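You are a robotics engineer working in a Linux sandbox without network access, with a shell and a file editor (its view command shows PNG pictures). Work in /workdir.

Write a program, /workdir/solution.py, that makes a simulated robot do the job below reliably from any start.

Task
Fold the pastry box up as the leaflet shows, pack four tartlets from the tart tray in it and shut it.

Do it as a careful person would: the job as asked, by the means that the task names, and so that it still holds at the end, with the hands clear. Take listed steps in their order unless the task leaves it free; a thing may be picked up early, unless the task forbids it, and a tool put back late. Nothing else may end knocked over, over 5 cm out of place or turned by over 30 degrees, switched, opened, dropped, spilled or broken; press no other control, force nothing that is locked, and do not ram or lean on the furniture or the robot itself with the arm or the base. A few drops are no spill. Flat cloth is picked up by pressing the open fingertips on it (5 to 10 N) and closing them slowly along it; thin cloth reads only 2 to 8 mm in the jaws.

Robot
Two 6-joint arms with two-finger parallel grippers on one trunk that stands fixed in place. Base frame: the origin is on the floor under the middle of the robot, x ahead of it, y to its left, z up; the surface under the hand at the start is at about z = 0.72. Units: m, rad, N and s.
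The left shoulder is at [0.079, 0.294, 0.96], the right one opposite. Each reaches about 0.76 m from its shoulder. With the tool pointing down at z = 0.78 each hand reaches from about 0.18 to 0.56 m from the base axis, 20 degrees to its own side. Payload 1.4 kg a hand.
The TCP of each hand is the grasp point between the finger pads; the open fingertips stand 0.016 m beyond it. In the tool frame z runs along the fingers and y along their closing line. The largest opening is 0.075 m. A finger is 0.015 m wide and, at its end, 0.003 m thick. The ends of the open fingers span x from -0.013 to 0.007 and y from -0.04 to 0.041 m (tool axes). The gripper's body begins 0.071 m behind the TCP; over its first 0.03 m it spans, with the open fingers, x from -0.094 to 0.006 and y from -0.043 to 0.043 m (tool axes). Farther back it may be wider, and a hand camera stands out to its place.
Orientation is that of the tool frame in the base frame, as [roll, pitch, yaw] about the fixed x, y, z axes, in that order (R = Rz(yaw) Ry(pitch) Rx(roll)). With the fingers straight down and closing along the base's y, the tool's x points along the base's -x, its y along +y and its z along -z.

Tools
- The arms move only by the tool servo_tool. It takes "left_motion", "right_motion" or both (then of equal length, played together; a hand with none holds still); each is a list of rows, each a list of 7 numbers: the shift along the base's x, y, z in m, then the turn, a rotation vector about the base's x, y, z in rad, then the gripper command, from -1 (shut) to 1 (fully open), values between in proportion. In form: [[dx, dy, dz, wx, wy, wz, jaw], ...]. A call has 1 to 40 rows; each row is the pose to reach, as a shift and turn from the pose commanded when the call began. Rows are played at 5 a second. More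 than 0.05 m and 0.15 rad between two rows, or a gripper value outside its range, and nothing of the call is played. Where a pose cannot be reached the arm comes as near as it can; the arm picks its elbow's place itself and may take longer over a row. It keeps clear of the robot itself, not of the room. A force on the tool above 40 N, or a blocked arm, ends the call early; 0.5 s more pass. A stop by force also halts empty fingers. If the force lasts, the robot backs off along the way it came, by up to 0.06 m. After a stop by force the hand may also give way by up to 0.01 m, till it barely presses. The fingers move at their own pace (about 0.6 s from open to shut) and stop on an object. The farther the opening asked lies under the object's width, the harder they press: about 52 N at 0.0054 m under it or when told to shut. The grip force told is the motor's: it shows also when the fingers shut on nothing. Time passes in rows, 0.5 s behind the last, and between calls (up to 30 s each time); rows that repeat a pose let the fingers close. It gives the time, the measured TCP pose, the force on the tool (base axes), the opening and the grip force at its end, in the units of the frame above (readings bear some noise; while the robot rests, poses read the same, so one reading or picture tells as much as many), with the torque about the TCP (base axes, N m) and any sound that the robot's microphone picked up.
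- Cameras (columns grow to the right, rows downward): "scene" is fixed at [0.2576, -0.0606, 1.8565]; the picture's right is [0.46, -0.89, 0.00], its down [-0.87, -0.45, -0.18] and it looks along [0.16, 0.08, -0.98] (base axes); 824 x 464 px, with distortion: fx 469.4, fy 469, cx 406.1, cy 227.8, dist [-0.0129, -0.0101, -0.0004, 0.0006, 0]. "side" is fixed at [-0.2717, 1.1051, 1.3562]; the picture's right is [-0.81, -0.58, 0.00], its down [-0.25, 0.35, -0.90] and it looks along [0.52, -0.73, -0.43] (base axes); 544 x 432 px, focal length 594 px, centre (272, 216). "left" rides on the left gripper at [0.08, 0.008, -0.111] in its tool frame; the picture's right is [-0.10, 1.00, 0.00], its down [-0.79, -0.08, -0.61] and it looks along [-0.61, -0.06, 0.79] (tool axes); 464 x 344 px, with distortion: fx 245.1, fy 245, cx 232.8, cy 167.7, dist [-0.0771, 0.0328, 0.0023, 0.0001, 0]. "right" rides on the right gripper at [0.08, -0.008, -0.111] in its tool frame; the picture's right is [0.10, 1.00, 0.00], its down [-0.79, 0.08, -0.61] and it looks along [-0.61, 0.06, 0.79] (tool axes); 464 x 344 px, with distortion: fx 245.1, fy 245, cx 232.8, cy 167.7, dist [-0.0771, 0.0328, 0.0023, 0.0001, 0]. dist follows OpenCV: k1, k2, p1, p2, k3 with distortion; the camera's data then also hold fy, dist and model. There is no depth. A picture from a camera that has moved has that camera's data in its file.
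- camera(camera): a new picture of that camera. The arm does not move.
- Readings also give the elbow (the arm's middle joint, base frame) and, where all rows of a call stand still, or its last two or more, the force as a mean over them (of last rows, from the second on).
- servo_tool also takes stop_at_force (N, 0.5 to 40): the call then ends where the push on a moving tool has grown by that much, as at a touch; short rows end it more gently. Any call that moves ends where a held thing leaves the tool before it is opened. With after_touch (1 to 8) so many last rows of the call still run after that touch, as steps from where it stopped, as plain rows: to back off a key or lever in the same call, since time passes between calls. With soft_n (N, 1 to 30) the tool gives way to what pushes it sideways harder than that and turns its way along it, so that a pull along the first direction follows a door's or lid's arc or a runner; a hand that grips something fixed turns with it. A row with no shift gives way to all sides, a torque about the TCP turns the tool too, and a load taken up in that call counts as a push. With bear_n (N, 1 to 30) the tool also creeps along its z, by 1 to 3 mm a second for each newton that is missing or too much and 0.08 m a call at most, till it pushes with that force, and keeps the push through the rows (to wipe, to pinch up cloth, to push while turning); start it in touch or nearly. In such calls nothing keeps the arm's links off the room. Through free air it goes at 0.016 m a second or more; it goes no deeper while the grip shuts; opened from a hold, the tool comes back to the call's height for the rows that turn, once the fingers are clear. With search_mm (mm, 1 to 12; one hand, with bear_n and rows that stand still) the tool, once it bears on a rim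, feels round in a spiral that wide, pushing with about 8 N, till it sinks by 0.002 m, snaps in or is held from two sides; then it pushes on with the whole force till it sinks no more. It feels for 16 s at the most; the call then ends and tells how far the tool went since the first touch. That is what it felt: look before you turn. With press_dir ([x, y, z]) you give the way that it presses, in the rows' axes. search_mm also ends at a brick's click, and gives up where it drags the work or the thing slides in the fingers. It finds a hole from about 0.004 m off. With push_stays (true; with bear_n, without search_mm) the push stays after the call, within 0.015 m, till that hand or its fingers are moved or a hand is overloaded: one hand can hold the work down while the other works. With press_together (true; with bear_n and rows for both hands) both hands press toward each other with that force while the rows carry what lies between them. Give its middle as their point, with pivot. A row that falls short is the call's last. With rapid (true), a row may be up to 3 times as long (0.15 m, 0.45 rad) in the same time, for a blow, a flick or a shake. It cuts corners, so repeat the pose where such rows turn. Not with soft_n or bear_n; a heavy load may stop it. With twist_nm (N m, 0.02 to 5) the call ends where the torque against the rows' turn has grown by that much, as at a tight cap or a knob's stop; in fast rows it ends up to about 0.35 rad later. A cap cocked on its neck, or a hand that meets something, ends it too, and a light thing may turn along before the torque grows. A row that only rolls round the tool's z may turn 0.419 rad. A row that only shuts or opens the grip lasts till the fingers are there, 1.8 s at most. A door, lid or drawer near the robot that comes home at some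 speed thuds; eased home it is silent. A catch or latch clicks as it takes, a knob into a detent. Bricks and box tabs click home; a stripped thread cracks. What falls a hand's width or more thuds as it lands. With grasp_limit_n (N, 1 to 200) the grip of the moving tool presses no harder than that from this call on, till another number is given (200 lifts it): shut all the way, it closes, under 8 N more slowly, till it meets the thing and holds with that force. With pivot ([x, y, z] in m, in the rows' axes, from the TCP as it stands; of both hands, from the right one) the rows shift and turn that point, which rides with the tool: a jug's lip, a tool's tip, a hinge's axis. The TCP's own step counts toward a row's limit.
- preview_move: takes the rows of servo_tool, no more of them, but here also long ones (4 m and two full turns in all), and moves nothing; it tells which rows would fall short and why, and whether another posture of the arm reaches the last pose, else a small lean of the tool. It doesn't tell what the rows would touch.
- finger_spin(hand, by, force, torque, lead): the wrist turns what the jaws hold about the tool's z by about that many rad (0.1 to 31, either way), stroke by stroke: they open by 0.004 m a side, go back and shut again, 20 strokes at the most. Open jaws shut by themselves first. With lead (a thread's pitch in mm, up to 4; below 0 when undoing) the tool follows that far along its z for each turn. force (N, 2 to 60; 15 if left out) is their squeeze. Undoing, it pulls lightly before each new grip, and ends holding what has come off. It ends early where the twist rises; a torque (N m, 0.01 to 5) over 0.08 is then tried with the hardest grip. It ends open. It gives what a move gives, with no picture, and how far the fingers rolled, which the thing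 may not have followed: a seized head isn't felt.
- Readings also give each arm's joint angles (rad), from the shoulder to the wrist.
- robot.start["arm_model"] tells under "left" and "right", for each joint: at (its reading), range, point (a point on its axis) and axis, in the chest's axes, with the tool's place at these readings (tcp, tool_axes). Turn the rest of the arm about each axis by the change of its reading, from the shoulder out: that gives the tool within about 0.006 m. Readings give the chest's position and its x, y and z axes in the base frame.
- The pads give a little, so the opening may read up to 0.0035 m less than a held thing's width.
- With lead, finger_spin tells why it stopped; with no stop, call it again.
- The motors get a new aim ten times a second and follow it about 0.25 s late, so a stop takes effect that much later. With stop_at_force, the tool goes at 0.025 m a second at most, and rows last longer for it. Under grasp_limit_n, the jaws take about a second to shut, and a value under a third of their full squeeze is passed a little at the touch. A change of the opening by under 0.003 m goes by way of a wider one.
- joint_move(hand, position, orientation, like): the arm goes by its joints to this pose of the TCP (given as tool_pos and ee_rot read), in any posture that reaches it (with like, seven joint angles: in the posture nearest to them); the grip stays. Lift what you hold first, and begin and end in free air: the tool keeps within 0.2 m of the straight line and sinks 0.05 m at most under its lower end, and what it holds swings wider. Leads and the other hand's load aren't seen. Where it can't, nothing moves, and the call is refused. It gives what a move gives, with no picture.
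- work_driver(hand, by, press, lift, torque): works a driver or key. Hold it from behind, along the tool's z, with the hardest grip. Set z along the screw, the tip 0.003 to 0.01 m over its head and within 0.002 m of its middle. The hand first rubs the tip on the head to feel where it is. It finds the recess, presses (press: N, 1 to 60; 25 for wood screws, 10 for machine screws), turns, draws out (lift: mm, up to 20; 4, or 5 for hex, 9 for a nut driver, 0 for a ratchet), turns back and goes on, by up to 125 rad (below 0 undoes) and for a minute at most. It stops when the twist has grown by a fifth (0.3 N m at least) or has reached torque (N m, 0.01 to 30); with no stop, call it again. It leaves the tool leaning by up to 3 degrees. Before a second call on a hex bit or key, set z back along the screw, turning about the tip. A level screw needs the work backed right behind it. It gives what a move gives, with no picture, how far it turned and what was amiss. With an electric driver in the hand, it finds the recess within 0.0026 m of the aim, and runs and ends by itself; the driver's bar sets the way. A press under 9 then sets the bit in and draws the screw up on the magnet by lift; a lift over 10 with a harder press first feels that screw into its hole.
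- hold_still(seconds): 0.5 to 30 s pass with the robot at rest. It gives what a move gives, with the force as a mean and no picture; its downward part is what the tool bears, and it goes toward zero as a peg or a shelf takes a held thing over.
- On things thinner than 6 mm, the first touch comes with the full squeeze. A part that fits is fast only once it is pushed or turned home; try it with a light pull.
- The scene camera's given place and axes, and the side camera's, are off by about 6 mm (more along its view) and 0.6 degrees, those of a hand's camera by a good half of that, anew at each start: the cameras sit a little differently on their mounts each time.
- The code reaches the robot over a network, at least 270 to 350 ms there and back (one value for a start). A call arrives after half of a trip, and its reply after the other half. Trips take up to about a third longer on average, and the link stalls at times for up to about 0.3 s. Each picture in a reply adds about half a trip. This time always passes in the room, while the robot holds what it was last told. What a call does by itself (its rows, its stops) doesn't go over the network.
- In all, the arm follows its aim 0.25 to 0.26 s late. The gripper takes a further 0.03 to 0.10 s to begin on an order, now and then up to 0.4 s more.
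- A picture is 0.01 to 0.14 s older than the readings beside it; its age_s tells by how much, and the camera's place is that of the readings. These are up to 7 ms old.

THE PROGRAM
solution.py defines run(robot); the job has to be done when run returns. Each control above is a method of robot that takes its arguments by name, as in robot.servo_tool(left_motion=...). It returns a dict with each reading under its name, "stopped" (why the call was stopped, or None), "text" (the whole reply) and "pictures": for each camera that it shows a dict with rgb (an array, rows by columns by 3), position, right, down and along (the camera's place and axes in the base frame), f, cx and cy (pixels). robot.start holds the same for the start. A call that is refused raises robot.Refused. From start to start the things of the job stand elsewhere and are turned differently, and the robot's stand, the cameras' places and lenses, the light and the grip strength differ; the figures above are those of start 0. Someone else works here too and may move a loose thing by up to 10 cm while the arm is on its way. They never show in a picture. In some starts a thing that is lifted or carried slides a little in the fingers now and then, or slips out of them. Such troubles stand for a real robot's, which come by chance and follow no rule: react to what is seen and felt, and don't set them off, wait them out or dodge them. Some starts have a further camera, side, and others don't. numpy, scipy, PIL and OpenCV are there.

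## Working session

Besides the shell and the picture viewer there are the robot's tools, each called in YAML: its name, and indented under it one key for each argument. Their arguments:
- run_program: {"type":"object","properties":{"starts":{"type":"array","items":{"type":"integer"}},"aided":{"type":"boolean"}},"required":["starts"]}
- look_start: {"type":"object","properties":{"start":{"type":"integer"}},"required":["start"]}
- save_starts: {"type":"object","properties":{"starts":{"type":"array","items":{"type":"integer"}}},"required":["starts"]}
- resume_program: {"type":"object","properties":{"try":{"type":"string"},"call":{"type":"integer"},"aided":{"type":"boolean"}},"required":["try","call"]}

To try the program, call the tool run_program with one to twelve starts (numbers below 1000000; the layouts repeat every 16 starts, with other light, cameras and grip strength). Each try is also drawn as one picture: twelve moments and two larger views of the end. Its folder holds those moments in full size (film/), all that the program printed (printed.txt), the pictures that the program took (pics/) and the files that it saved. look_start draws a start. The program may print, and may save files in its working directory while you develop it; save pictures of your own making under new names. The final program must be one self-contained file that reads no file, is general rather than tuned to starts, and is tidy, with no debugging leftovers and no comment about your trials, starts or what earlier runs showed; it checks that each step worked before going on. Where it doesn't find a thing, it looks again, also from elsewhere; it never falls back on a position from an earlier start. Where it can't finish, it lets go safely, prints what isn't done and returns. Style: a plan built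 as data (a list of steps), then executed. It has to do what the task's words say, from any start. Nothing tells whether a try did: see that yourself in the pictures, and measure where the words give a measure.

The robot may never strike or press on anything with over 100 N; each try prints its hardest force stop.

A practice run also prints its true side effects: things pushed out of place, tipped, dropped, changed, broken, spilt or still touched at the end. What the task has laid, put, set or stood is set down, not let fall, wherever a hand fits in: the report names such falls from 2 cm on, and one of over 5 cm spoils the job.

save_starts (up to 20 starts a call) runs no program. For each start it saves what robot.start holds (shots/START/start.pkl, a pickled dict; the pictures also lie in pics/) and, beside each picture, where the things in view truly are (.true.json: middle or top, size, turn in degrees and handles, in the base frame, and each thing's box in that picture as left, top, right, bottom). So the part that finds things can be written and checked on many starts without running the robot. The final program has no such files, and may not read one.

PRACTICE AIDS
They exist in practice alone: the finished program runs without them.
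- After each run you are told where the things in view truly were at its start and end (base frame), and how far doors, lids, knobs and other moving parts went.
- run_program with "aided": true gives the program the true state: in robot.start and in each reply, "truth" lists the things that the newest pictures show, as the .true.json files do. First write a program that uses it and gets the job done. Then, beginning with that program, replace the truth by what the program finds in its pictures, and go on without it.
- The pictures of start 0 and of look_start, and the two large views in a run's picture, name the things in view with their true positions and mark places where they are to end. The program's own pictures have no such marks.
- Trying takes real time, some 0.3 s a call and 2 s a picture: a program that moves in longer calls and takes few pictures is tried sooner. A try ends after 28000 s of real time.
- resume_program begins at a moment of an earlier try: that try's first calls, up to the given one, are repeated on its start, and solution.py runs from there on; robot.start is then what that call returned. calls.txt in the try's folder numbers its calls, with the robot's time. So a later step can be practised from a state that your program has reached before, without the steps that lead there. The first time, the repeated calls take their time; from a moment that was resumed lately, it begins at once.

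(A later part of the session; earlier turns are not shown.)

```bash
cd /workdir && sed -n 1,420p steps.py
```

```text
from core import *
from dev import dbg, aid, f0, keepview, true_tart  # DEV


# ------------------------------------------------------------------ the job

KEPT, KEPT_HELD = 0.5, 0.57  # the share of a bend that a crease keeps: at once, and after some seconds
PARKS = {"left": tool([250, 520, 940], 205), "right": tool([250, -520, 940], 155)}
PADS = np.array([-3.0, 0.0, 6.0])
SLOTS = np.array([(x, y) for x in (-33, 33) for y in (-29, 37)])
SEARCH = [(370, -300), (560, -260), (560, -80), (370, -100)]
TUCKING = [(20, 2, 42, 0, (2.5, 1)), (20, -6.5, 42, 0, (3.1, 1)), (16, 2, 17, 0, (4, 5)), (14, -4, 18, 6, (8, 0.5)),
           (5.5, -4, 18, 6, (8, 1)), (5.5, 6, 18, 6, (0, 0.5)), (4, 9, 3, 0, (0, 4)), (0, 12, -5, 0, (0, 5))]
SHUT_FINGERS = np.r_[finger_points(1, 0), finger_points(-1, 0)]


def kept(peak):
    """The angle to which a crease springs back after it was held at a peak."""
    return 0.66 * max(0, peak - 17)


def other(hand):
    return HANDS[hand == "left"]


def about(point, x=0.0, y=0.0, z=0.0):
    return shift(*point) @ turn(x, y, z) @ shift(*-np.array(point))


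def as_leg(leg):
    return Leg(*leg) if isinstance(leg, tuple) else Leg(leg)


def grip(frames, panel, point, back, flip):
    """The tool pose that holds a panel with its fingertips at a point; back is the way from there to the wrist."""
    T = shift(*point, CARD / 2)
    T[:3, 1], T[:3, 2] = (0, 0, flip), (-cos(back), -sin(back), 0)
    T[:3, 0] = np.cross(T[:3, 1], T[:3, 2])
    return frames[NAMES.index(panel)] @ T @ shift(*-finger(0, 0))


def touch(frames, panel, pose, points, gap=0.0):
    """A tool pose, moved out till some of its points just touch a panel's outer face, and then by a gap."""
    k = NAMES.index(panel)
    out, up = -frames[k, :3, 2], -pose[:3, 2]
    out = unit(out - min(0, out @ up) * up)
    steps = np.arange(-15, 60, 0.5)
    local = apply(inverse(frames[k]), apply(pose, points) + steps[:, None, None] * out)
    within = ((beyond(OUTLINES[k], local) < 0) & (local[..., 2] > 0)).any(1)
    return shift(*(steps[within].max(initial=-15) + gap) * out) @ pose


class Job(Cell):
    """The steps of the job."""

    holder = None
    tray = ()

    def move(self, speed=150, **paths):
        """A stop makes both arms go slack, so a hand that holds the box down presses again after one."""
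        done = super().move(speed, **paths)
        if not done and self.holder and self.holder not in paths:
            super().move(80, **{self.holder: [self.goal[self.holder]]})
        return done

    def frames(self, **angles):
        return panel_frames([angles.get(name, self.belief[name]) for name in CREASES])

    def holder_gap(self, hand, pose):
        """How far a hand at a pose in the room is from the other one, if that is holding the box."""
        if self.holder != other(hand):
            return np.inf
        return arm_gap(hull(hand, pose), hull(self.holder, self.belief.true(self.holder, self.reading(self.holder))))

    def slack(self, hand, path, least=-np.inf):
        """The least margin along a path: to the ends of the arm's range, the trunk, the table and the other hand."""
        margins = []
        for leg in map(as_leg, path):
            pose, aim = self.belief.box() @ leg.pose, self.command(hand, leg)
            margins += [margin(hand, self.belief.read(hand, pose)), margin(hand, aim), trunk_gap(hull(hand, aim)) / 2,
                        ((hull(hand, pose)[:, 2] - RADII)[:-10].min() - TABLE - 6) / 2, self.holder_gap(hand, pose) / 2 - 5]
            if min(margins) < least:
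                break
        return min(margins)

    def choose(self, path, options, enough=6, gap=None, place=None):
        """The first option (a hand and more arguments of path) that is well in reach, else the best one.

        With a place, the path begins where the box is, and is run after the box was carried there.
        """
        most, best, now = -np.inf, None, self.belief
        then = copy.deepcopy(now)
        if place is not None:
            then.expect("box", place, 1)
        for option in options:
            self.belief = then
            slack = self.slack(option[0], path(*option[1:]), most)
            if gap and slack > most:
                slack = min(slack, gap(*option) / 2)
            self.belief = now
            if place is not None and slack > most:
                slack = min(slack, self.slack(option[0], path(*option[1:])[:1]))
            if slack > most:
                most, best = slack, option
            if most >= enough:
                break
        print("choose", *(x if isinstance(x, str) else round(float(x)) for x in best), f"slack {most:.0f}")  # DEV
        return best

    def travel(self, hand, pose, jaw=None, over=80.0, alone=True):
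        """Go to a pose through the air, by the joints, with the fingertips above a height on the way."""
        box = self.belief.box()
        if alone and not self.holder:
            self.park(other(hand))

        def raised(T):
            return shift(z=max(0, over - apply(T, [finger(side, self.jaw[hand]) for side in (1, -1)])[:, 2].min())) @ T

        def in_range(T):
            return np.clip(joints(hand, self.belief.read(hand, box @ T))[0], JOINT_LOW + [4, 4, 25, 4, 4, 4], JOINT_HIGH - 4)

        def posed(q):
            return inverse(box) @ self.belief.true(hand, links(hand, q)[-1])

        def clear(q):
            q = in_range(raised(posed(q)))
            for _ in range(20):
                if self.holder_gap(hand, box @ posed(q)) < 20:
                    q[0] += 2 if hand == "left" else -2
            return posed(q)
        for _ in range(3):
            q0, q1 = (in_range(raised(T)) for T in (self.pose(hand), pose))
            way = [clear(q0 + part * (q1 - q0)) for part in np.linspace(0, 1, 2 + int(abs(q1 - q0).max() / 20))]
            self.trim[hand] *= 0
            self.move(220, **{hand: [*way[:-1], (way[-1], jaw), pose]}, grasp_limit_n=200)
            if np.linalg.norm(self.lag(hand)[:3]) < 20 and np.linalg.norm(self.lag(hand)[3:]) < 8:
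                return
            dbg(self, f"short {f0(self.lag(hand))} q {f0(joints(hand, self.reading(hand))[0])} want {f0(q1)}", hand)  # DEV
            self.aim[hand] = self.reading(hand)
        raise Failed(f"the {hand} hand did not get to its place")

    def park(self, hand):
        if np.linalg.norm((self.reading(hand) - PARKS[hand])[:3, 3]) > 35:
            self.travel(hand, inverse(self.belief.box()) @ PARKS[hand], 75, over=max(80, self.height() + 15), alone=False)

    def inspect(self, hand, **guesses):
        """Look at the box from where a hand is. Creases that may have moved come with guesses of their angles."""
        self.belief.loosen("box", [2, 2, 1] if self.holder else [10, 10, 3])
        view, fits = self.view(hand), []
        guesses = aid(self, view, guesses)  # DEV
        for wide in (False, True):
            for angles in itertools.product(*guesses.values()):
                belief = copy.deepcopy(self.belief)
                for name, angle in zip(guesses, angles):
                    belief.expect(name, angle, 15)
                fits.append((belief.see_box(view, wide), belief))
            share, belief = max(fits, key=lambda fit: fit[0])
            if share > 0.7:
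                break
        if share >= 0.5:
            self.belief = belief
        dbg(self, f"see {share:.2f} d{self.drift:.1f} " + " ".join(f"{n} {self.belief[n]:.0f}~{self.belief.spread(n):.0f}" for n in guesses), view=view)  # DEV
        return share >= 0.5

    def calibrate(self, hand):
        """Look at the flat blank from several sides, to learn how an arm and its camera are off."""
        side, seen = 1 if hand == "left" else -1, []
        for k, (offset, turned) in enumerate([((0, 0, 150), 0), ((0, 60, 100), -55), ((0, -40, 90), 50), ((-20, 40, 50), -10)]):
            at = self.belief.box()[:3, :3].T @ (np.array(offset) * [1, side, 1])

            def path(lean, nearer):
                bearing = self.bearing(hand, at)
                return [self.leaning(hand, at + nearer * np.array([cos(bearing), sin(bearing), 0]), bearing + side * turned, lean)]
            _, *how = self.choose(path, [(hand, lean, nearer) for nearer in (0, 40, -40, 80) for lean in (0, 10, 20, 30)])
            self.travel(hand, path(*how)[0], 75, over=50)
            view = self.view(hand)
            seen.append(any(seen) or self.belief.see_fingers(view, self.opening(hand)))
            share = self.belief.see_box(view, wide=k < 2)
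            dbg(self, f"cal {share:.2f} {seen[-1]}", hand, view=view)  # DEV

    def place_blank(self, place):
        for _ in range(4):
            off = self.belief["box"] - place
            if np.hypot(*off[:2]) < 20 and abs(off[2]) < 7:
                return
            self.drag(shift(*place[:2], TABLE) @ turn(z=place[2]))

    def drag(self, goal):
        """Slide the flat blank to a place with two fingertips pressed on its bottom."""
        def path(lean):
            start = self.leaning(hand, [0, 0, 2], 180 - self.belief["box"][2] / 2 - np.degrees(np.arctan2(goal[1, 0], goal[0, 0])) / 2, lean)
            end = inverse(self.belief.box()) @ goal
            along = unit(end[:3, 3])
            return [shift(z=12) @ start, start, (start, None, (0, 0, -7))] + [
                (between(np.eye(4), end, part) @ start, None, (0, 0, -7) + 3 * along) for part in (0.1, 0.5, 1)]
        hand = "left"
        _, lean = self.choose(path, [(hand, lean) for lean in (0, 10, 20, 30)])
        self.travel(hand, shift(z=50) @ path(lean)[0], 70)
        self.inspect(hand)
        self.move(60, **{hand: path(lean)})
        dbg(self, "dragged", hand)  # DEV
        moved = self.pose(hand) @ inverse(path(lean)[1])
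        self.move(100, **{hand: [self.pose(hand), shift(z=70) @ self.pose(hand)]})
        self.carried(moved)
        self.inspect(hand)

    def carried(self, moved):
        """The box has been moved by this much."""
        box = self.belief.box() @ moved
        yaw = self.belief["box"][2] + np.degrees(np.arctan2(moved[1, 0], moved[0, 0]))
        self.belief.expect("box", [*box[:2, 3], yaw], [15, 15, 8])

    def carry(self, hand, place):
        """Take the box, which a hand is clamping, to a place on the table."""
        self.belief.expect("box", place, [6, 6, 4])
        self.move(90, **{hand: [self.goal[hand]] * 2})

    def clearance(self, hand, pose, frames, names=NAMES):
        """How far the forearm and the hand's body are from the card."""
        box = self.belief.box()
        return (card_gap(box @ frames, hull(hand, box @ pose)[:-10], names) - RADII[:-10]).min()

    def bearing(self, hand, at):
        """The direction from a point of the box to a hand's shoulder."""
        way = apply(inverse(self.belief.box()), shoulder(hand))[:2] - np.array(at[:2])
        return np.degrees(np.arctan2(way[1], way[0]))

    def leaning(self, hand, at, heading, lean, aside=0.0):
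        """A tool pose whose top leans toward its own shoulder, or by an angle aside of it."""
        way = self.bearing(hand, at) + aside
        return shift(*at) @ turn(-lean * sin(way), lean * cos(way)) @ tool([0, 0, 0], heading)

    def hinge(self, name, along=0.0):
        """A frame under a crease, on its parent: x points out over the flat flap, and y along the crease."""
        parent, point, axis, _ = PANELS[name]
        at = np.array(point) + along * np.abs(axis)
        return self.frames()[NAMES.index(parent)] @ shift(*at) @ turn(z=np.degrees(np.arctan2(axis[0], -axis[1])))

    def hover(self, hand, at, height):
        """Bring a hand's camera over a point."""
        def path(lean):
            return [self.leaning(hand, [*at, height], self.bearing(hand, at), lean) @ shift(z=-max(0, lean - 20) * 3)]
        _, lean = self.choose(path, [(hand, lean) for lean in (0, 10, 20, 30, 40, -10, -20)],
                              gap=lambda _, lean: self.clearance(hand, path(lean)[0], self.frames()) - 10)
        self.travel(hand, path(lean)[0], 75, over=max(height - 30, self.height() + 15))

    def survey(self, hand, at, **guesses):
        """Look at the box from above a point of it."""
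        self.hover(hand, at, 85)
        return self.inspect(hand, **guesses)

    def pinch_up(self, ear, speed=60, squeeze=16, top=48):
        """Raise a flat ear a little: one finger pins its crease, the other takes its end, and the hand rolls in."""
        length = np.ptp(np.array(PANELS[ear][3])[:, 1])

        def leg(x, z, lean, jaw, press, heading, pitch):
            inner = finger(-1 if heading == 90 else 1, jaw, -1.5)
            pose = shift(x, 0, z) @ turn(y=-lean) @ tool([0, 0, 0], heading, 0, pitch, inner)
            return Leg(self.hinge(ear, 104 * np.sign(PANELS[ear][3][0][0])) @ pose, jaw, (0, 0, -press), inner)
        hand, *how = self.choose(
            lambda *how: [leg(0, 55, -3, 62, 0, *how), leg(0, 0, -3, 62, 20, *how), leg(2, 0, 48, 44, 12, *how)],
            [(hand, heading, pitch) for pitch in (0, 10, -10, 20, -20) for hand in HANDS for heading in (90, 270)])
        jaw = length + 10
        self.travel(hand, leg(-2, 55, -3, jaw, 0, *how).pose, jaw, over=50)
        self.inspect(hand)
        self.move(**{hand: [leg(-2, 12, -3, jaw, 0, *how)]})
        self.settle(hand)
        self.move(45, **{hand: [leg(-2, 3, -3, jaw, 0, *how), leg(-2, -1, -3, jaw, 20, *how)]})
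        self.move(40, **{hand: [leg(0, -1, -3, length, 20, *how)._replace(jaw=0)] * 5}, grasp_limit_n=squeeze)
        dbg(self, "closed", hand)  # DEV
        self.move(speed, **{hand: [leg(-2, -1, lean, length, np.interp(lean, [25, 45], [20, 12]), *how)._replace(jaw=0) for lean in np.linspace(-3, top, 4)[1:]]})
        dbg(self, "rolled", hand)  # DEV
        self.move(200, **{hand: [leg(-3, 3, top, self.opening(hand) + 6, 0, *how), leg(-8, 8, top, 70, 0, *how)]}, grasp_limit_n=200)
        self.move(120, **{hand: [leg(-30, 35, 38, 75, 0, *how), leg(-30, 60, 0, 75, 0, *how)]})
        self.inspect(hand, **{ear: (0, 25)})

    def lever_up(self, side, ear, place, then):
        """Hold a side by its half-raised ear, take the blank to a place, and turn the side up against the table."""
        s, e = np.sign(PANELS[ear][3][1])

        def held(angle, flip, skew):
            frames = self.frames(**{ear: 58, side: angle})
            return grip(frames, ear, (s * 100, e * 106), e * (90 - s * skew), flip) @ shift(-3, 0, 4)

        def stroke(start, sweep, *how):
            return [held(angle, *how) for angle in np.linspace(start, start + sweep, 6)]

        def options(start, hands, flips):
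            return [(hand, start, sweep, flip, start + skew) for sweep in (74, 66, 58, 50, 42, 34) if start + sweep < 108
                    for skew in (15, 5, 25, 10, 20, 0, -10, -20) for hand in hands for flip in flips]
        hand, angle, sweep, flip, skew = self.choose(stroke, options(self.belief[side], HANDS, (1, -1)), 2, place=place)
        near = held(angle, flip, skew)
        self.travel(hand, shift(0, e * 20, 35) @ near, 40, over=45)
        self.inspect(hand)
        self.settle(hand)
        self.move(60, **{hand: [shift(0, e * 20, -3) @ near, (shift(0, e * 6, -3) @ near, 14), (near, 0), near]})
        dbg(self, "clamped", hand)  # DEV
        if self.holds(hand):
            self.carry(hand, place)
        for strokes in range(1, 5):
            if not self.holds(hand):
                break
            self.move(90, **{hand: stroke(angle, sweep, flip, skew)[1:]})
            self.wait(2)
            dbg(self, "turned", hand)  # DEV
            angle = 0.53 * (angle + sweep)
            back = held(angle, flip, skew)
            self.move(100, **{hand: [back]})
            if angle > 46 or strokes == 4:
                if self.holds(hand):
                    self.carry(hand, then)
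                break
            _, _, sweep, _, skew = self.choose(stroke, options(angle, [hand], [flip]), 2)
            again = held(angle, flip, skew)
            self.move(100, **{hand: [(back, 9), back, again, again, (again, 0), again]})
            dbg(self, "again", hand)  # DEV
        back = self.goal[hand].pose
        self.move(100, **{hand: [(back, 20), back, back @ shift(z=-45)]})
        self.survey(hand, (s * 70, e * 50), **{side: (angle,), ear: (30,)})

    def holds(self, hand):
        """Whether a hand that was told to shut has card between its fingers."""
        return self.opening(hand) > 0.8

    def bend(self, name, peaks, firsts, depth, seconds, place=None):
        """Clamp a raised flap at some depth from its crease, turn it to a peak and hold it there to take a set."""
        _, point, axis, _ = PANELS[name]
        out, start = np.degrees(np.arctan2(axis[0], -axis[1])), self.belief[name]

        def held(angle, flip, pitch, along):
            at = point + depth * np.array([cos(out), sin(out)]) + along * np.array(axis)
            return grip(self.frames(**{name: angle}), name, at, out + pitch, flip) @ shift(-2)

        def path(peak, first, *how):
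            near = held(first, *how)
            wide = near @ shift(y=-how[0] * 18 * sin(first - start))
            return [(wide @ shift(z=-45), 46), (wide, 46), (near, 0), near] + [
                held(angle, *how) for angle in np.linspace(first, peak, 5)[1:]]
        hand, peak, *how = self.choose(path, [
            (hand, peak, max(start, first), flip, pitch, along) for peak in peaks for first in firsts
            for pitch in (0, 15, -15, 30, -30, 45, -45) for along in (0, -40, 40) for hand in HANDS for flip in (1, -1)], 2)
        self.travel(hand, path(peak, *how)[0][0], 46, over=50)
        self.inspect(hand)
        legs = path(peak, *how)
        self.move(60, **{hand: legs[:4]})
        dbg(self, "clamped", hand)  # DEV
        self.move(80, **{hand: legs[4:]})
        self.wait(seconds)
        dbg(self, "turned", hand)  # DEV
        rest = held(kept(peak), *how[1:])
        self.move(100, **{hand: [held((peak + kept(peak)) / 2, *how[1:]), rest]})
        if place is not None:
            self.carry(hand, place)
        self.move(100, **{hand: [(rest, 30), rest, rest @ shift(z=-70 + depth)]})
        self.inspect(hand, **{name: (kept(peak),)})

    def wait(self, seconds):
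        self.reply = self.robot.hold_still(seconds=seconds)

    def hold(self, hand, at, force=14):
        """Pin the bottom of the box with shut fingers."""
        def path(heading, lean, aside):
            pose = self.leaning(hand, [*at, CARD][:3], heading, lean, aside)
            return [Leg(shift(z=60) @ pose, 0), shift(z=3) @ pose, Leg(pose, 0, (0, 0, -force))]
        own = (90 if hand == "left" else 270) - self.belief["box"][2]
        aside = (own - self.bearing(hand, at) + 180) % 360 - 180
        _, *how = self.choose(path, [(hand, own + (90 if hand == "left" else -90), lean, part * aside)
                                     for lean in (30, 38, 45) for part in (1, 0.5, 0)])
        self.travel(hand, path(*how)[0].pose, 0)
        self.inspect(hand)
        self.move(80, **{hand: path(*how)[1:]})
        self.holder = hand
        dbg(self, "pinned", hand)  # DEV

    def hold_front(self, place, hand="right"):
        """Clamp the locked front wall, take the box to a place, and hold it down there."""
        def path(x, pitch, flip):
            pose = shift(y=3.5) @ grip(self.frames(), "FW", (x, -110), pitch - 90, flip) @ shift(-2)
            return [(shift(z=55) @ pose, 30), (pose, 30), (pose, 0), pose, Leg(about(pose[:3, 3], x=-3) @ pose, 0, (0, 0, -6))]
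        _, *how = self.choose(path, [(hand, x, pitch, flip) for pitch in (0, -15, -30) for x in (0, -25) for flip in (1, -1)],
                              place=place)
        self.travel(hand, *path(*how)[0], over=70)
        self.inspect(hand)
        self.settle(hand)
        self.move(60, **{hand: path(*how)[1:4]}, grasp_limit_n=25)
        dbg(self, "clamped", hand)  # DEV
        self.move(60, **{hand: path(*how)[4:]})
        self.holder = hand
        self.present(place)

    def present(self, place):
        """The hand that holds the front wall takes the box to a place."""
        hand, pressing = self.holder, self.goal[self.holder]
        self.park(other(hand))
        self.move(60, **{hand: [pressing.pose]})
        self.carry(hand, place)
        self.settle(hand)
        self.move(60, **{hand: [pressing]})
        dbg(self, "holding", hand)  # DEV

    def let_go(self):
        hand, self.holder = self.holder, None
        pose, jaw = self.goal[hand].pose, 26 * self.holds(hand)
        self.move(80, **{hand: [pose, (pose, jaw), pose, shift(z=70) @ pose]})

    def sweep(self, hand, name, place, options, peak, force, seconds, gap):
        """Push a flap round its crease with a finger, and hold it there so that it takes a set.

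        place(angle, gap, *option) is the leg that brings the finger to the flap, or near it, at that angle.
        """
        def path(*how):
            def pressing(angle):
                push = force * max(angle - start + 20, KEPT * angle) / 70
                return place(angle, 0, *how)._replace(push=push * self.frames(**{name: angle})[NAMES.index(name)][:3, 2])

            def above(leg):
                return leg._replace(pose=shift(z=55 - apply(leg.pose, leg.point)[2]) @ leg.pose)
            start = self.belief[name]
            first, last = place(start, 11, *how), place(KEPT_HELD * peak, 10, *how)
            back = [place(angle, 0, *how) for angle in np.linspace(peak, KEPT_HELD * peak, 4)[1:]]
```

```bash
cd /workdir && sed -n 421,900p steps.py
```

```text
            return [above(first), first, *map(pressing, np.linspace(start, peak, 2 + int((peak - start) / 15)))], [
                *back, last, above(last)]
        _, *how = self.choose(lambda *how: path(*how)[0], [(hand, *option) for option in options], 5, lambda _, *how: gap(path(*how)[0]))
        self.travel(hand, *path(*how)[0][0][:2], over=55)
        self.inspect(hand)
        there, back = path(*how)
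        self.move(90, **{hand: there[:2]})
        self.move(50, **{hand: there[2:]})
        dbg(self, "swept", hand)  # DEV
        self.settle(hand, within=2)
        self.wait(seconds)
        dbg(self, "held", hand)  # DEV
        self.move(120, **{hand: back})
        self.inspect(hand, **{name: (KEPT_HELD * peak,)})

    def fold_ear(self, hand, ear, goal):
        s, e = np.sign(PANELS[ear][3][1])

        def place(angle, gap, heading, lean):
            frames = self.frames(**{ear: angle})
            at = apply(frames[NAMES.index(ear)], (s * 98, e * 117, 0))
            return Leg(touch(frames, ear, self.leaning(hand, [*at[:2], 16], heading + s * e * (angle - 70) / 2, lean), SHUT_FINGERS, gap), 0)

        def gap(legs):
            return min(card_gap(self.frames(), apply(leg.pose, SHUT_FINGERS), [PANELS[ear][0]]).min() for leg in legs[2:]) - 6
        toward = np.degrees(np.arctan2(-e * cos(70), s * sin(70)))
        options = [(toward + turned, lean) for lean in (0, 10, 20, 30) for turned in (0, 25, -25, 50, -50, 75, -75, 100, -100)]
        self.sweep(hand, ear, place, options, goal / KEPT_HELD, 1.3, 4, gap)

    def tip_over(self, wall, place):
        """Clamp a side and tip the box over the crease of its front or back wall, so that the table bends the wall."""
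        e = np.sign(PANELS[wall][1][1])

        def tipped(angle):
            return about((0, e * 86.5, CARD / 2), x=-e * angle)

        def path(peak, side, flip, pitch, y):
            s = np.sign(PANELS[side][1][0])
            near = grip(self.frames(), side, (s * 93, y), 90 - s * (90 + pitch), flip) @ shift(-2)
            return [(shift(z=45) @ near, 30), (near, 30), (near, 0), near] + [
                Leg(tipped(angle) @ near, 0, (0, 0, -5 * angle / peak)) for angle in np.linspace(0, peak, 6)[1:]]

        def gap(hand, peak, *how):
            return min(self.clearance(hand, leg.pose, tipped(angle) @ self.frames(**{wall: angle}))
                       for leg, angle in zip(path(peak, *how)[4:], np.linspace(0, peak, 6)[1:]))
        hand, *how = self.choose(path, [(hand, peak, side, flip, -e * pitch, -e * y) for peak in (80, 72, 64, 56) for y in (0, 50)
                                        for pitch in (30, 15, 0) for side in ("LS", "RS") for hand in HANDS for flip in (1, -1)], 2, gap, place)
        self.travel(hand, path(*how)[0][0], 30, over=50)
        self.inspect(hand)
        legs = path(*how)
        self.move(60, **{hand: legs[:4]})
        dbg(self, "clamped", hand)  # DEV
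        self.carry(hand, place)
        self.move(80, **{hand: legs[4:]})
        self.wait(5)
        dbg(self, "tipped", hand)  # DEV
        self.move(80, **{hand: legs[:2:-1]})
        dbg(self, "back", hand)  # DEV
        self.move(100, **{hand: [legs[1], legs[1], legs[0]]})
        self.inspect(hand, **{wall: (kept(how[0] - 15),)})

    def curl_front(self, crease, depth, peaks):
        """Clamp the inner wall at some depth from a crease, and bend that crease, with the front wall on the table."""
        y = PANELS[crease][1][1] - depth

        def shape(angle, wall):
            return self.frames(**{"FW": wall, "WT": 2, "IW": 2, crease: angle - wall - 2})

        def held(angle, wall, x, pitch, flip):
            return grip(shape(angle, wall), "IW", (x, y), pitch - 90, flip) @ shift(-2)

        def turning(peak, ahead):
            wall = self.belief["FW"]
            return [(angle, np.interp(angle, [wall + 15, 75], [wall, 0])) for angle in np.linspace(wall + ahead, peak, 7)]

        def path(peak, ahead, *how):
            near = held(*turning(peak, ahead)[0], *how)
            flap = grip(self.frames(), "IW", (how[0], y), -90, 1)
            wide = shift(*apply(flap, finger(0, 0)) - apply(near, finger(0, 0))) @ near
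            return [(wide @ shift(z=-60), 30), (wide, 30), (wide, 0), near] + [
                Leg(held(angle, wall, *how), 0, (0, 0, -np.interp(angle, [45, 90], [0, 7]))) for angle, wall in turning(peak, ahead)[1:]]

        def gap(hand, peak, ahead, *how):
            pose, walls = held(peak, 0, *how), ["RS", "LS", "RFE", "LFE"]
            return min(card_gap(self.frames(), apply(pose, SHUT_FINGERS), walls).min(), self.clearance(hand, pose, self.frames(), walls))
        hand, peak, ahead, *how = self.choose(path, [
            (hand, peak, ahead, x, pitch, flip) for peak in peaks for ahead in (0, 10, 20)
            for pitch, x in ((0, -10), (0, 10), (-15, 0), (15, 0), (-30, 12), (30, -12), (-40, 20), (40, -20))
            for hand in HANDS for flip in (1, -1)], 2, gap)
        self.travel(hand, path(peak, ahead, *how)[0][0], 30, over=70)
        self.inspect(hand)
        legs = path(peak, ahead, *how)
        self.move(60, **{hand: legs[:2]})
        self.settle(hand, within=0.8)
        dbg(self, "around", hand)  # DEV
        self.move(60, **{hand: legs[2:4]})
        dbg(self, "clamped", hand)  # DEV
        self.move(80, **{hand: legs[4:]})
        dbg(self, "turned", hand)  # DEV
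        self.wait(6)
        dbg(self, "held", hand)  # DEV
        rest = held(kept(peak) + 25, 25, *how)
        self.move(80, **{hand: [held(peak - 15, 5, *how), rest]})
        dbg(self, "back", hand)  # DEV
        self.move(100, **{hand: [(rest, 24), rest, rest @ shift(z=-60)]})
        self.inspect(hand, FW=(15,), **{crease: (kept(peak),)})

    def lock_front(self, hand):
        """Raise the front wall with one finger, tip its curled end over the ears with the other, and squeeze it home."""
        def leg(y, z, lean, jaw, push, heading, pitch):
            tip = finger(-1 if heading == 180 else 1, jaw, -1.5)
            return Leg(shift(0, y, z) @ turn(x=lean) @ tool([0, 0, 0], heading, 0, pitch, tip), jaw, (0, *push), tip)

        def behind(angle):
            wall = self.frames(FW=angle)[NAMES.index("FW")]
            at = apply(wall, (0, -124.5, 0)) + (0, 5.4, -5.9) if angle < 48 else apply(wall, (0, -116.5, 0))
            return at[1], max(4, at[2])

        def paths(*how):
            start = self.belief["FW"]
            y, z = behind(start)
            rising = [(*behind(a), 42, 62, (a - start) / 22 * np.array([sin(a), cos(a)])) for a in np.linspace(start, 84, 8)]
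            return [[leg(*row, *how) for row in rows] for rows in [
                [(y - 62, z + 60, 42, 62, (0, 0))], [(y - 9, z, 42, 62, (0, 0))], rising[:4], rising[4:],
                [(-91, 31, 56, 62, (3, 0)), (-91, 31, 56, 42, (3, 0)), (-91, 31, 40, 38, (1, -3))], [(-91, 31, 22, 33, (-1.5, -7))],
                [(-91, 30, 5, 30, (-2.5, -9))]]]
        _, *how = self.choose(lambda *how: sum(paths(*how), []), [
            (hand, heading, pitch) for pitch in (0, 10, -10, 20, -20, 30, -30) for heading in (180, 0)], 4)
        self.travel(hand, paths(*how)[0][0].pose, 62, over=75)
        self.inspect(hand)
        for k, (*legs, step) in enumerate(paths(*how)[1:]):
            self.move(50, **{hand: [*legs, step]})
            if k == 2:
                self.wait(8)
            self.settle(hand, within=2, limit=20)
            dbg(self, f"aim {f0(apply(step.pose, step.point)[1:])} has {f0(apply(self.pose(hand), step.point))}", hand)  # DEV
        for press in (7, 10, 13, 16, 19, 22):
            low = apply(self.pose(hand), step.point)[2] < 27
            self.trim[hand] *= not low
            step = leg(-90, 5 if low else 26, 0, 28, (0 if low else -1 - press / 8, -press * (0.6 if low else 1)), *how)
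            self.move(50, **{hand: [step, step]})
            dbg(self, f"press {press} has {f0(apply(self.pose(hand), step.point))}", hand)  # DEV
            if apply(self.pose(hand), step.point)[2] < 10:
                shut = leg(-88.5, 6, 0, 10, (0, 0), *how)
                self.move(40, **{hand: [shut._replace(jaw=0)] * 4})
                dbg(self, "squeezed", hand)  # DEV
                self.move(40, **{hand: [shut._replace(jaw=12)] * 3 + [shut._replace(jaw=28)] * 2})
                dbg(self, "opened", hand)  # DEV
                if "click" in self.reply["text"]:
                    break
        self.move(80, **{hand: [leg(-97, 80, 0, 28, (0, 0), *how)]})
        self.inspect(hand, FW=(90,), WT=(85,), IW=(95,))

    def turn_flap(self, name, panel, grips, peaks, aheads=(0,), lifts=((0, 0),), hand="left"):
        """Clamp a panel that stands free, and turn it round a crease to a peak; the lid is lifted or lowered to suit."""
        def shape(angle, lift):
            return self.frames(**{"BW": self.belief["BW"] + lift, name: angle})

        def held(angle, lift, x, y, back, flip):
            return grip(shape(angle, lift), panel, (x, y), back, flip) @ shift(-2)

        def path(peak, ahead, first, last, *how):
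            start = self.belief[name]
            near = held(start + ahead, first, *how)
            wide = shift(*apply(held(start, 0, *how), finger(0, 0)) - apply(near, finger(0, 0))) @ near
            return [(wide @ shift(z=-45), 36), (wide, 36), (wide, 0), wide, near] + [
                held(*turned, *how) for turned in np.linspace((start + ahead, first), (peak, last), 7)[1:]]

        def gap(_, peak, ahead, first, last, *how):
            return 9 if card_gap(shape(peak, last), apply(held(peak, last, *how), SHUT_FINGERS), ["LID"]).min() > -1 else -9
        _, peak, ahead, first, last, *how = self.choose(path, [
            (hand, peak, ahead, *lift, *how) for peak in peaks for ahead in aheads for lift in lifts for how in grips], 3, gap)
        outside = path(peak, ahead, first, last, *how)[0][0]
        self.travel(hand, outside, 36, over=self.height() + 15)
        self.inspect(hand)
        legs = path(peak, ahead, first, last, *how)
        self.move(60, **{hand: legs[:2]})
        self.settle(hand)
        self.move(60, **{hand: [legs[2]] * 2 + legs[3:4]})
        dbg(self, "clamped", hand)  # DEV
        self.move(80, **{hand: legs[4:]})
        dbg(self, "turned", hand)  # DEV
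        self.settle(hand, within=2)
        self.wait(10 if peak >= peaks[2] else 3)
        dbg(self, "held", hand)  # DEV
        *back, rest = [held(*turned, *how) for turned in np.linspace((peak, last), (kept(peak), 0), 4)[1:]]
        self.move(100, **{hand: [*back, rest]})
        dbg(self, "back", hand)  # DEV
        self.move(100, **{hand: [(rest, 24), rest, rest @ shift(z=-45)]})
        self.inspect(hand, **{"BW": (self.belief["BW"] + 0.6 * last,), name: (kept(peak),)})

    def height(self):
        return on_panels(self.frames(), RIM_PANEL, RIM_POINT)[:, 2].max()

    def raise_lid(self):
        self.turn_flap("BW", "TUCK", [(x, 296, 90 + pitch, flip) for pitch in (0, 15, -15, 30) for x in (0, -30, 30)
                                      for flip in (1, -1)], (100, 92, 86), (0, 15))

    def fold_wing(self, wing):
        s = np.sign(PANELS[wing][1][0])
        grips = [(s * 98, 259, 90 - s * out, flip * s) for out, flip in ((30, -1), (15, -1), (45, -1), (45, 1), (60, 1), (0, -1), (-10, -1))]
        for _ in range(3):
            if self.belief[wing] < 84:
                self.turn_flap(wing, wing, grips, (150, 146, 142, 135, 124, 112, 100), (0, 15), ((0, 0), (10, 20), (20, 25)))

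    def fold_tuck(self):
        self.turn_flap("TUCK", "TUCK", [(x, 299, 90 + pitch, flip) for pitch in (0, 20, -20, 40, -40) for x in (0, -30, 30)
                                        for flip in (1, -1)], (104, 100, 96), (0, 15), ((0, 0), (0, -10), (0, -20)))

    def tartlets(self, camera):
        """The tartlets that a camera sees, in the box frame."""
        view = self.view(camera)
        keepview(self, view)  # DEV
        return [apply(inverse(self.belief.box()), [*at, TABLE])[:2] for at in find_tartlets(view, self.belief.eye(view))]

    def count_tartlets(self, hand="right"):
        """Find the tartlets that are in the box and those that are not; a hand looks for any that the scene hides."""
        def add(found):
            known.extend([at for at in found if all(np.linalg.norm(at - old) > 40 for old in known)])
        self.park(hand)
        known = self.tartlets("scene")
        for spot in [self.belief["box"][:2], *self.tray, *SEARCH]:
            at = apply(inverse(self.belief.box()), [*spot, TABLE])[:2]
            if len(known) < 4 and all(np.linalg.norm(at - old) > 30 for old in known):
                self.hover(hand, at, 120)
                add(self.tartlets(hand))
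        self.packed, self.loose = ([at for at in known if (abs(at).max() < 85) == inside] for inside in (True, False))
        self.tray = [apply(self.belief.box(), [*at, 0])[:2] for at in self.loose]
        print("tartlets", [f0(a) for a in self.packed], [f0(a) for a in self.loose])  # DEV

    def pack(self, hand="right"):
        """Take the farthest tartlet from the tray and set it down in a free corner of the box."""
        def held(at, height, tilt, turned):
            return tool([*at, height], self.bearing(hand, at) + turned, 0, tilt, PADS)

        def room(pose, opening, others):
            points = apply(pose, np.r_[finger_points(1, opening), finger_points(-1, opening)])
            return min(card_gap(self.frames(), points, CREASES).min(), self.clearance(hand, pose, self.frames()), *(
                np.maximum(np.linalg.norm(points[:, :2] - at, axis=1) - 27, points[:, 2] - 22).min() for at in others))

        def best(at, tilt, opening, others):
            def merit(turned):
                poses = [held(at, height, tilt, turned) for height in (20, 66)]
                return min(self.slack(hand, poses), room(poses[0], opening, others), 6) - abs(turned) / 100
            return max((merit(turned), turned) for turned in range(-90, 91, 15) if abs(turned * tilt) <= 1200)
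        self.survey(hand, (0, 0))
        self.count_tartlets()
        home, packed = apply(inverse(self.belief.box()), shoulder(hand))[:2], self.packed
        *others, at = sorted(self.loose, key=lambda at: np.linalg.norm(at - home))
        slot = max((slot for slot in SLOTS if all(np.linalg.norm(slot - at) > 33 for at in packed)), key=lambda at: np.linalg.norm(at - home))
        ways = [(tilt, best(at, tilt, 74, others), best(slot, tilt, 64, packed)) for tilt in range(0, 41, 5)]
        tilt, (_, pick), (_, put) = max(ways, key=lambda way: min(way[1][0], way[2][0]) - way[0] / 50)
        print("choose", f0(at), f0(slot), tilt, pick, put, [f"{min(w[1][0], w[2][0]):.0f}" for w in ways])  # DEV
        self.travel(hand, held(at, 66, tilt, pick), 75, over=70)
        for _ in range(2):
            near = min(self.tartlets(hand), key=lambda found: np.linalg.norm(found - at), default=at)
            dbg(self, f"tart {f0(near)} was {f0(at)} true {true_tart(self, near)}", hand, pt=PADS)  # DEV
            at, moved = near, np.linalg.norm(near - at)
            if moved < 12:
                break
            self.move(**{hand: [held(at, 66, tilt, pick)] * 2})
        self.move(100, **{hand: [held(at, 42, tilt, pick)]})
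        self.settle(hand)
        self.move(50, **{hand: [held(at, 20, tilt, pick)] * 2})
        dbg(self, "around", hand)  # DEV
        self.move(50, **{hand: [(held(at, 20, tilt, pick), 0)] * 8}, grasp_limit_n=6)
        dbg(self, f"gripped {true_tart(self, at)}", hand)  # DEV
        self.move(100, **{hand: [held(at, 66, tilt, pick), held(slot, 66, tilt, put)]})
        self.settle(hand)
        dbg(self, f"over {true_tart(self, slot)}", hand)  # DEV
        down = held(slot, 19, tilt, put)
        self.move(50, **{hand: [down, Leg(down, None, (0, 0, -1)), Leg(down, None, (0, 0, -1))]})
        self.settle(hand)
        dbg(self, f"down {true_tart(self, slot)}", hand)  # DEV
        self.move(50, **{hand: [(down, 64)] * 4 + [held(slot, 75, tilt, put)]})
        dbg(self, f"left {true_tart(self, slot)}", hand)  # DEV
        self.tartlets(hand)  # DEV

    def lid_at(self, angle, **angles):
        """The panels with the lid pushed on to an angle from the table: the back wall yields first."""
        start = self.belief["BW"] + self.belief["LID"]
        wall = np.interp(angle, [min(start, 105), 110], [self.belief["BW"], 90])
        return self.frames(BW=wall, LID=angle - wall, **angles)

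    def prop(self, hand, y, jaw, stances, push=0.0):
        """Set the fingertips on the table before a wall, as a stop for the box."""
        def path(heading, lean, aside):
            pose, out = turn(y=-aside) @ turn(x=lean) @ tool([0, 0, 0], heading), np.sign(y)
            points = apply(pose, np.r_[finger_points(1, jaw), finger_points(-1, jaw)])
            low = points[points[:, 2] < 38 + points[:, 2].min()]
            pose = shift(0, y - out * (out * low[:, 1]).min(), -low[:, 2].min()) @ pose
            return [(shift(0, 12 * out, 60) @ pose, jaw), shift(0, 9 * out, 6) @ pose, Leg(shift(z=4) @ pose, jaw, (0, push / 2, 0)),
                    Leg(pose, jaw, (0, push / 2, -14)), Leg(pose, jaw, (0, push, -14))]

        def gap(_, *how):
            return min(self.clearance(hand, path(*how)[3].pose, self.lid_at(angle)) for angle in (130, 145, 160)) - 5
        _, *how = self.choose(path, [(hand, *stance) for stance in stances], gap=gap)
        self.travel(hand, *path(*how)[0], over=max(80, self.height() + 15))
        self.inspect(hand)
        self.move(80, **{hand: path(*how)[1:3]})
        self.settle(hand)
        self.move(50, **{hand: path(*how)[3:]})
        self.holder = hand
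        dbg(self, "propped", hand)  # DEV

    def prop_front(self):
        self.prop("right", -90, 0, [(heading, lean, aside) for aside in (0, 15) for lean in (45, 38, 52) for heading in (180, 150, 210)])

    def prop_back(self):
        self.prop("left", 82, 70, [(90, -26, 0)], -3)

    def lower_lid(self, hand="left"):
        """Push the lid over from behind with shut fingers, and keep it nearly shut."""
        def leg(angle, gap, heading, pitch):
            frames = self.lid_at(angle)
            lid, along = frames[NAMES.index("LID")], np.interp(angle, [115, 150], [145, 72])
            pose = shift(*apply(lid, (0, 123.5 + along, 0))) @ turn(x=-40) @ tool([0, 0, 0], heading, 0, pitch)
            return Leg(touch(frames, "LID", pose, SHUT_FINGERS, gap), 0, min(1, (angle - start) / 40) * 130 / along * lid[:3, 2])

        def path(*how):
            behind = leg(start, 12, *how)
            return [behind.pose @ shift(z=-45), behind, *(leg(angle, 0, *how) for angle in np.linspace(start, 160, 12))]
        start = self.belief["BW"] + self.belief["LID"]
        _, *how = self.choose(path, [(hand, heading, pitch) for pitch in (0, 10, -10, 20, -20, 30, -30) for heading in (180, 0)], 4)
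        self.travel(hand, path(*how)[0], 0, over=self.height() + 15)
        self.inspect(hand)
        self.move(70, **{hand: path(*how)[1:]})
        self.settle(hand, within=2)
        self.view("scene"); dbg(self, "pushed", *HANDS)  # DEV
        self.belief.expect("BW", 90, 2)
        self.belief.expect("LID", 70, 5)

    def fork(self, lift, ahead, below, clear, push, heading, pitch):
        """The leg for two open fingers: one lies on the lid, which stands open by lift, and the other hangs over its front.

        The front fingertip is ahead of the flap's crease and below the lid's face; the hand is rolled by clear to
        lift the other finger off, and it pushes along the lid and into it.
        """
        lid, tip = self.frames(BW=90, LID=90 - lift)[NAMES.index("LID")], finger(-1 if heading == 180 else 1, 75, -1.5)
        lean = np.degrees(np.arcsin(below / 75)) + clear - lift
        return Leg(shift(*apply(lid, (0, 286 + ahead, below))) @ turn(x=lean) @ tool([0, 0, 0], heading, 0, pitch, tip), 75,
                   lid[:3, :3] @ (0, -push[0], push[1]), tip)

    def before_flap(self, gap, force, *how):
        bend = self.belief["TUCK"]
        return self.fork(17, 29 * cos(bend) - 2 + 1.1 * gap, 29 * sin(bend) + 7.5, 0, (force, 1), *how)

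    def take_lid(self, hand="right"):
        """Take the lid over with open fingers: one lies on it, the other stands before its flap."""
        def path(*how):
            on = self.before_flap(5, 0, *how)
            return [shift(0, -4, 35) @ on.pose, on]
        self.holder = None
        _, *self.how = self.choose(lambda *how: path(*how) + [self.fork(*row, *how) for row in TUCKING], [
            (hand, heading, pitch) for heading in (180, 0) for pitch in (0, 10, -10, 20, -20, 30, -30)], 4)
        self.holder = other(hand)
        pose = self.goal[hand].pose
        self.move(80, **{hand: [pose, shift(0, -25, 50) @ pose]})
        self.travel(hand, path(*self.how)[0], 75, over=95)
        self.inspect(hand, LID=(70,))
        self.move(50, **{hand: path(*self.how)})
        self.settle(hand)
        self.view("scene"); dbg(self, "forked", *HANDS)  # DEV
        pose, self.holder = self.goal[other(hand)].pose, hand
        self.move(80, **{other(hand): [pose @ shift(z=-50)]})

    def shut(self, hand="right"):
        """Bend the lid's flap in, steer it behind the front wall and press the lid down."""
        self.inspect(hand, LID=(73,))
        self.move(40, **{hand: [self.before_flap(-1, 2, *self.how)]})
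        dbg(self, f"touch {f0(apply(self.pose(hand), self.goal[hand].point)[1:])} for {f0(apply(self.goal[hand].pose, self.goal[hand].point)[1:])}", hand)  # DEV
        for k, row in enumerate(TUCKING):
            leg = self.fork(*row, *self.how)
            self.move(50, **{hand: [leg]})
            dbg(self, f"raw {f0(apply(self.pose(hand), leg.point)[1:])}")  # DEV
            if k not in (0, 3, 5): self.settle(hand, within=1.5, limit=10 if k < 7 else 5)
            if k in (2, 4): self.trim[hand] *= 0
            self.view(hand)  # DEV
            dbg(self, f"aim {f0(apply(leg.pose, leg.point)[1:])} has {f0(apply(self.pose(hand), leg.point)[1:])} trim {f0(self.trim[hand])} left {f0(self.lag('left')[:3])}", hand)  # DEV
        self.trim[hand] *= 0
        self.holder = None
        self.move(60, **{hand: [leg.pose, shift(0, -15, 80) @ leg.pose], "left": [self.goal["left"].pose, shift(0, 30, 70) @ self.goal["left"].pose]})
        for _ in range(2):  # DEV
            self.view("scene"); dbg(self, "left alone"); self.wait(10)  # DEV
```

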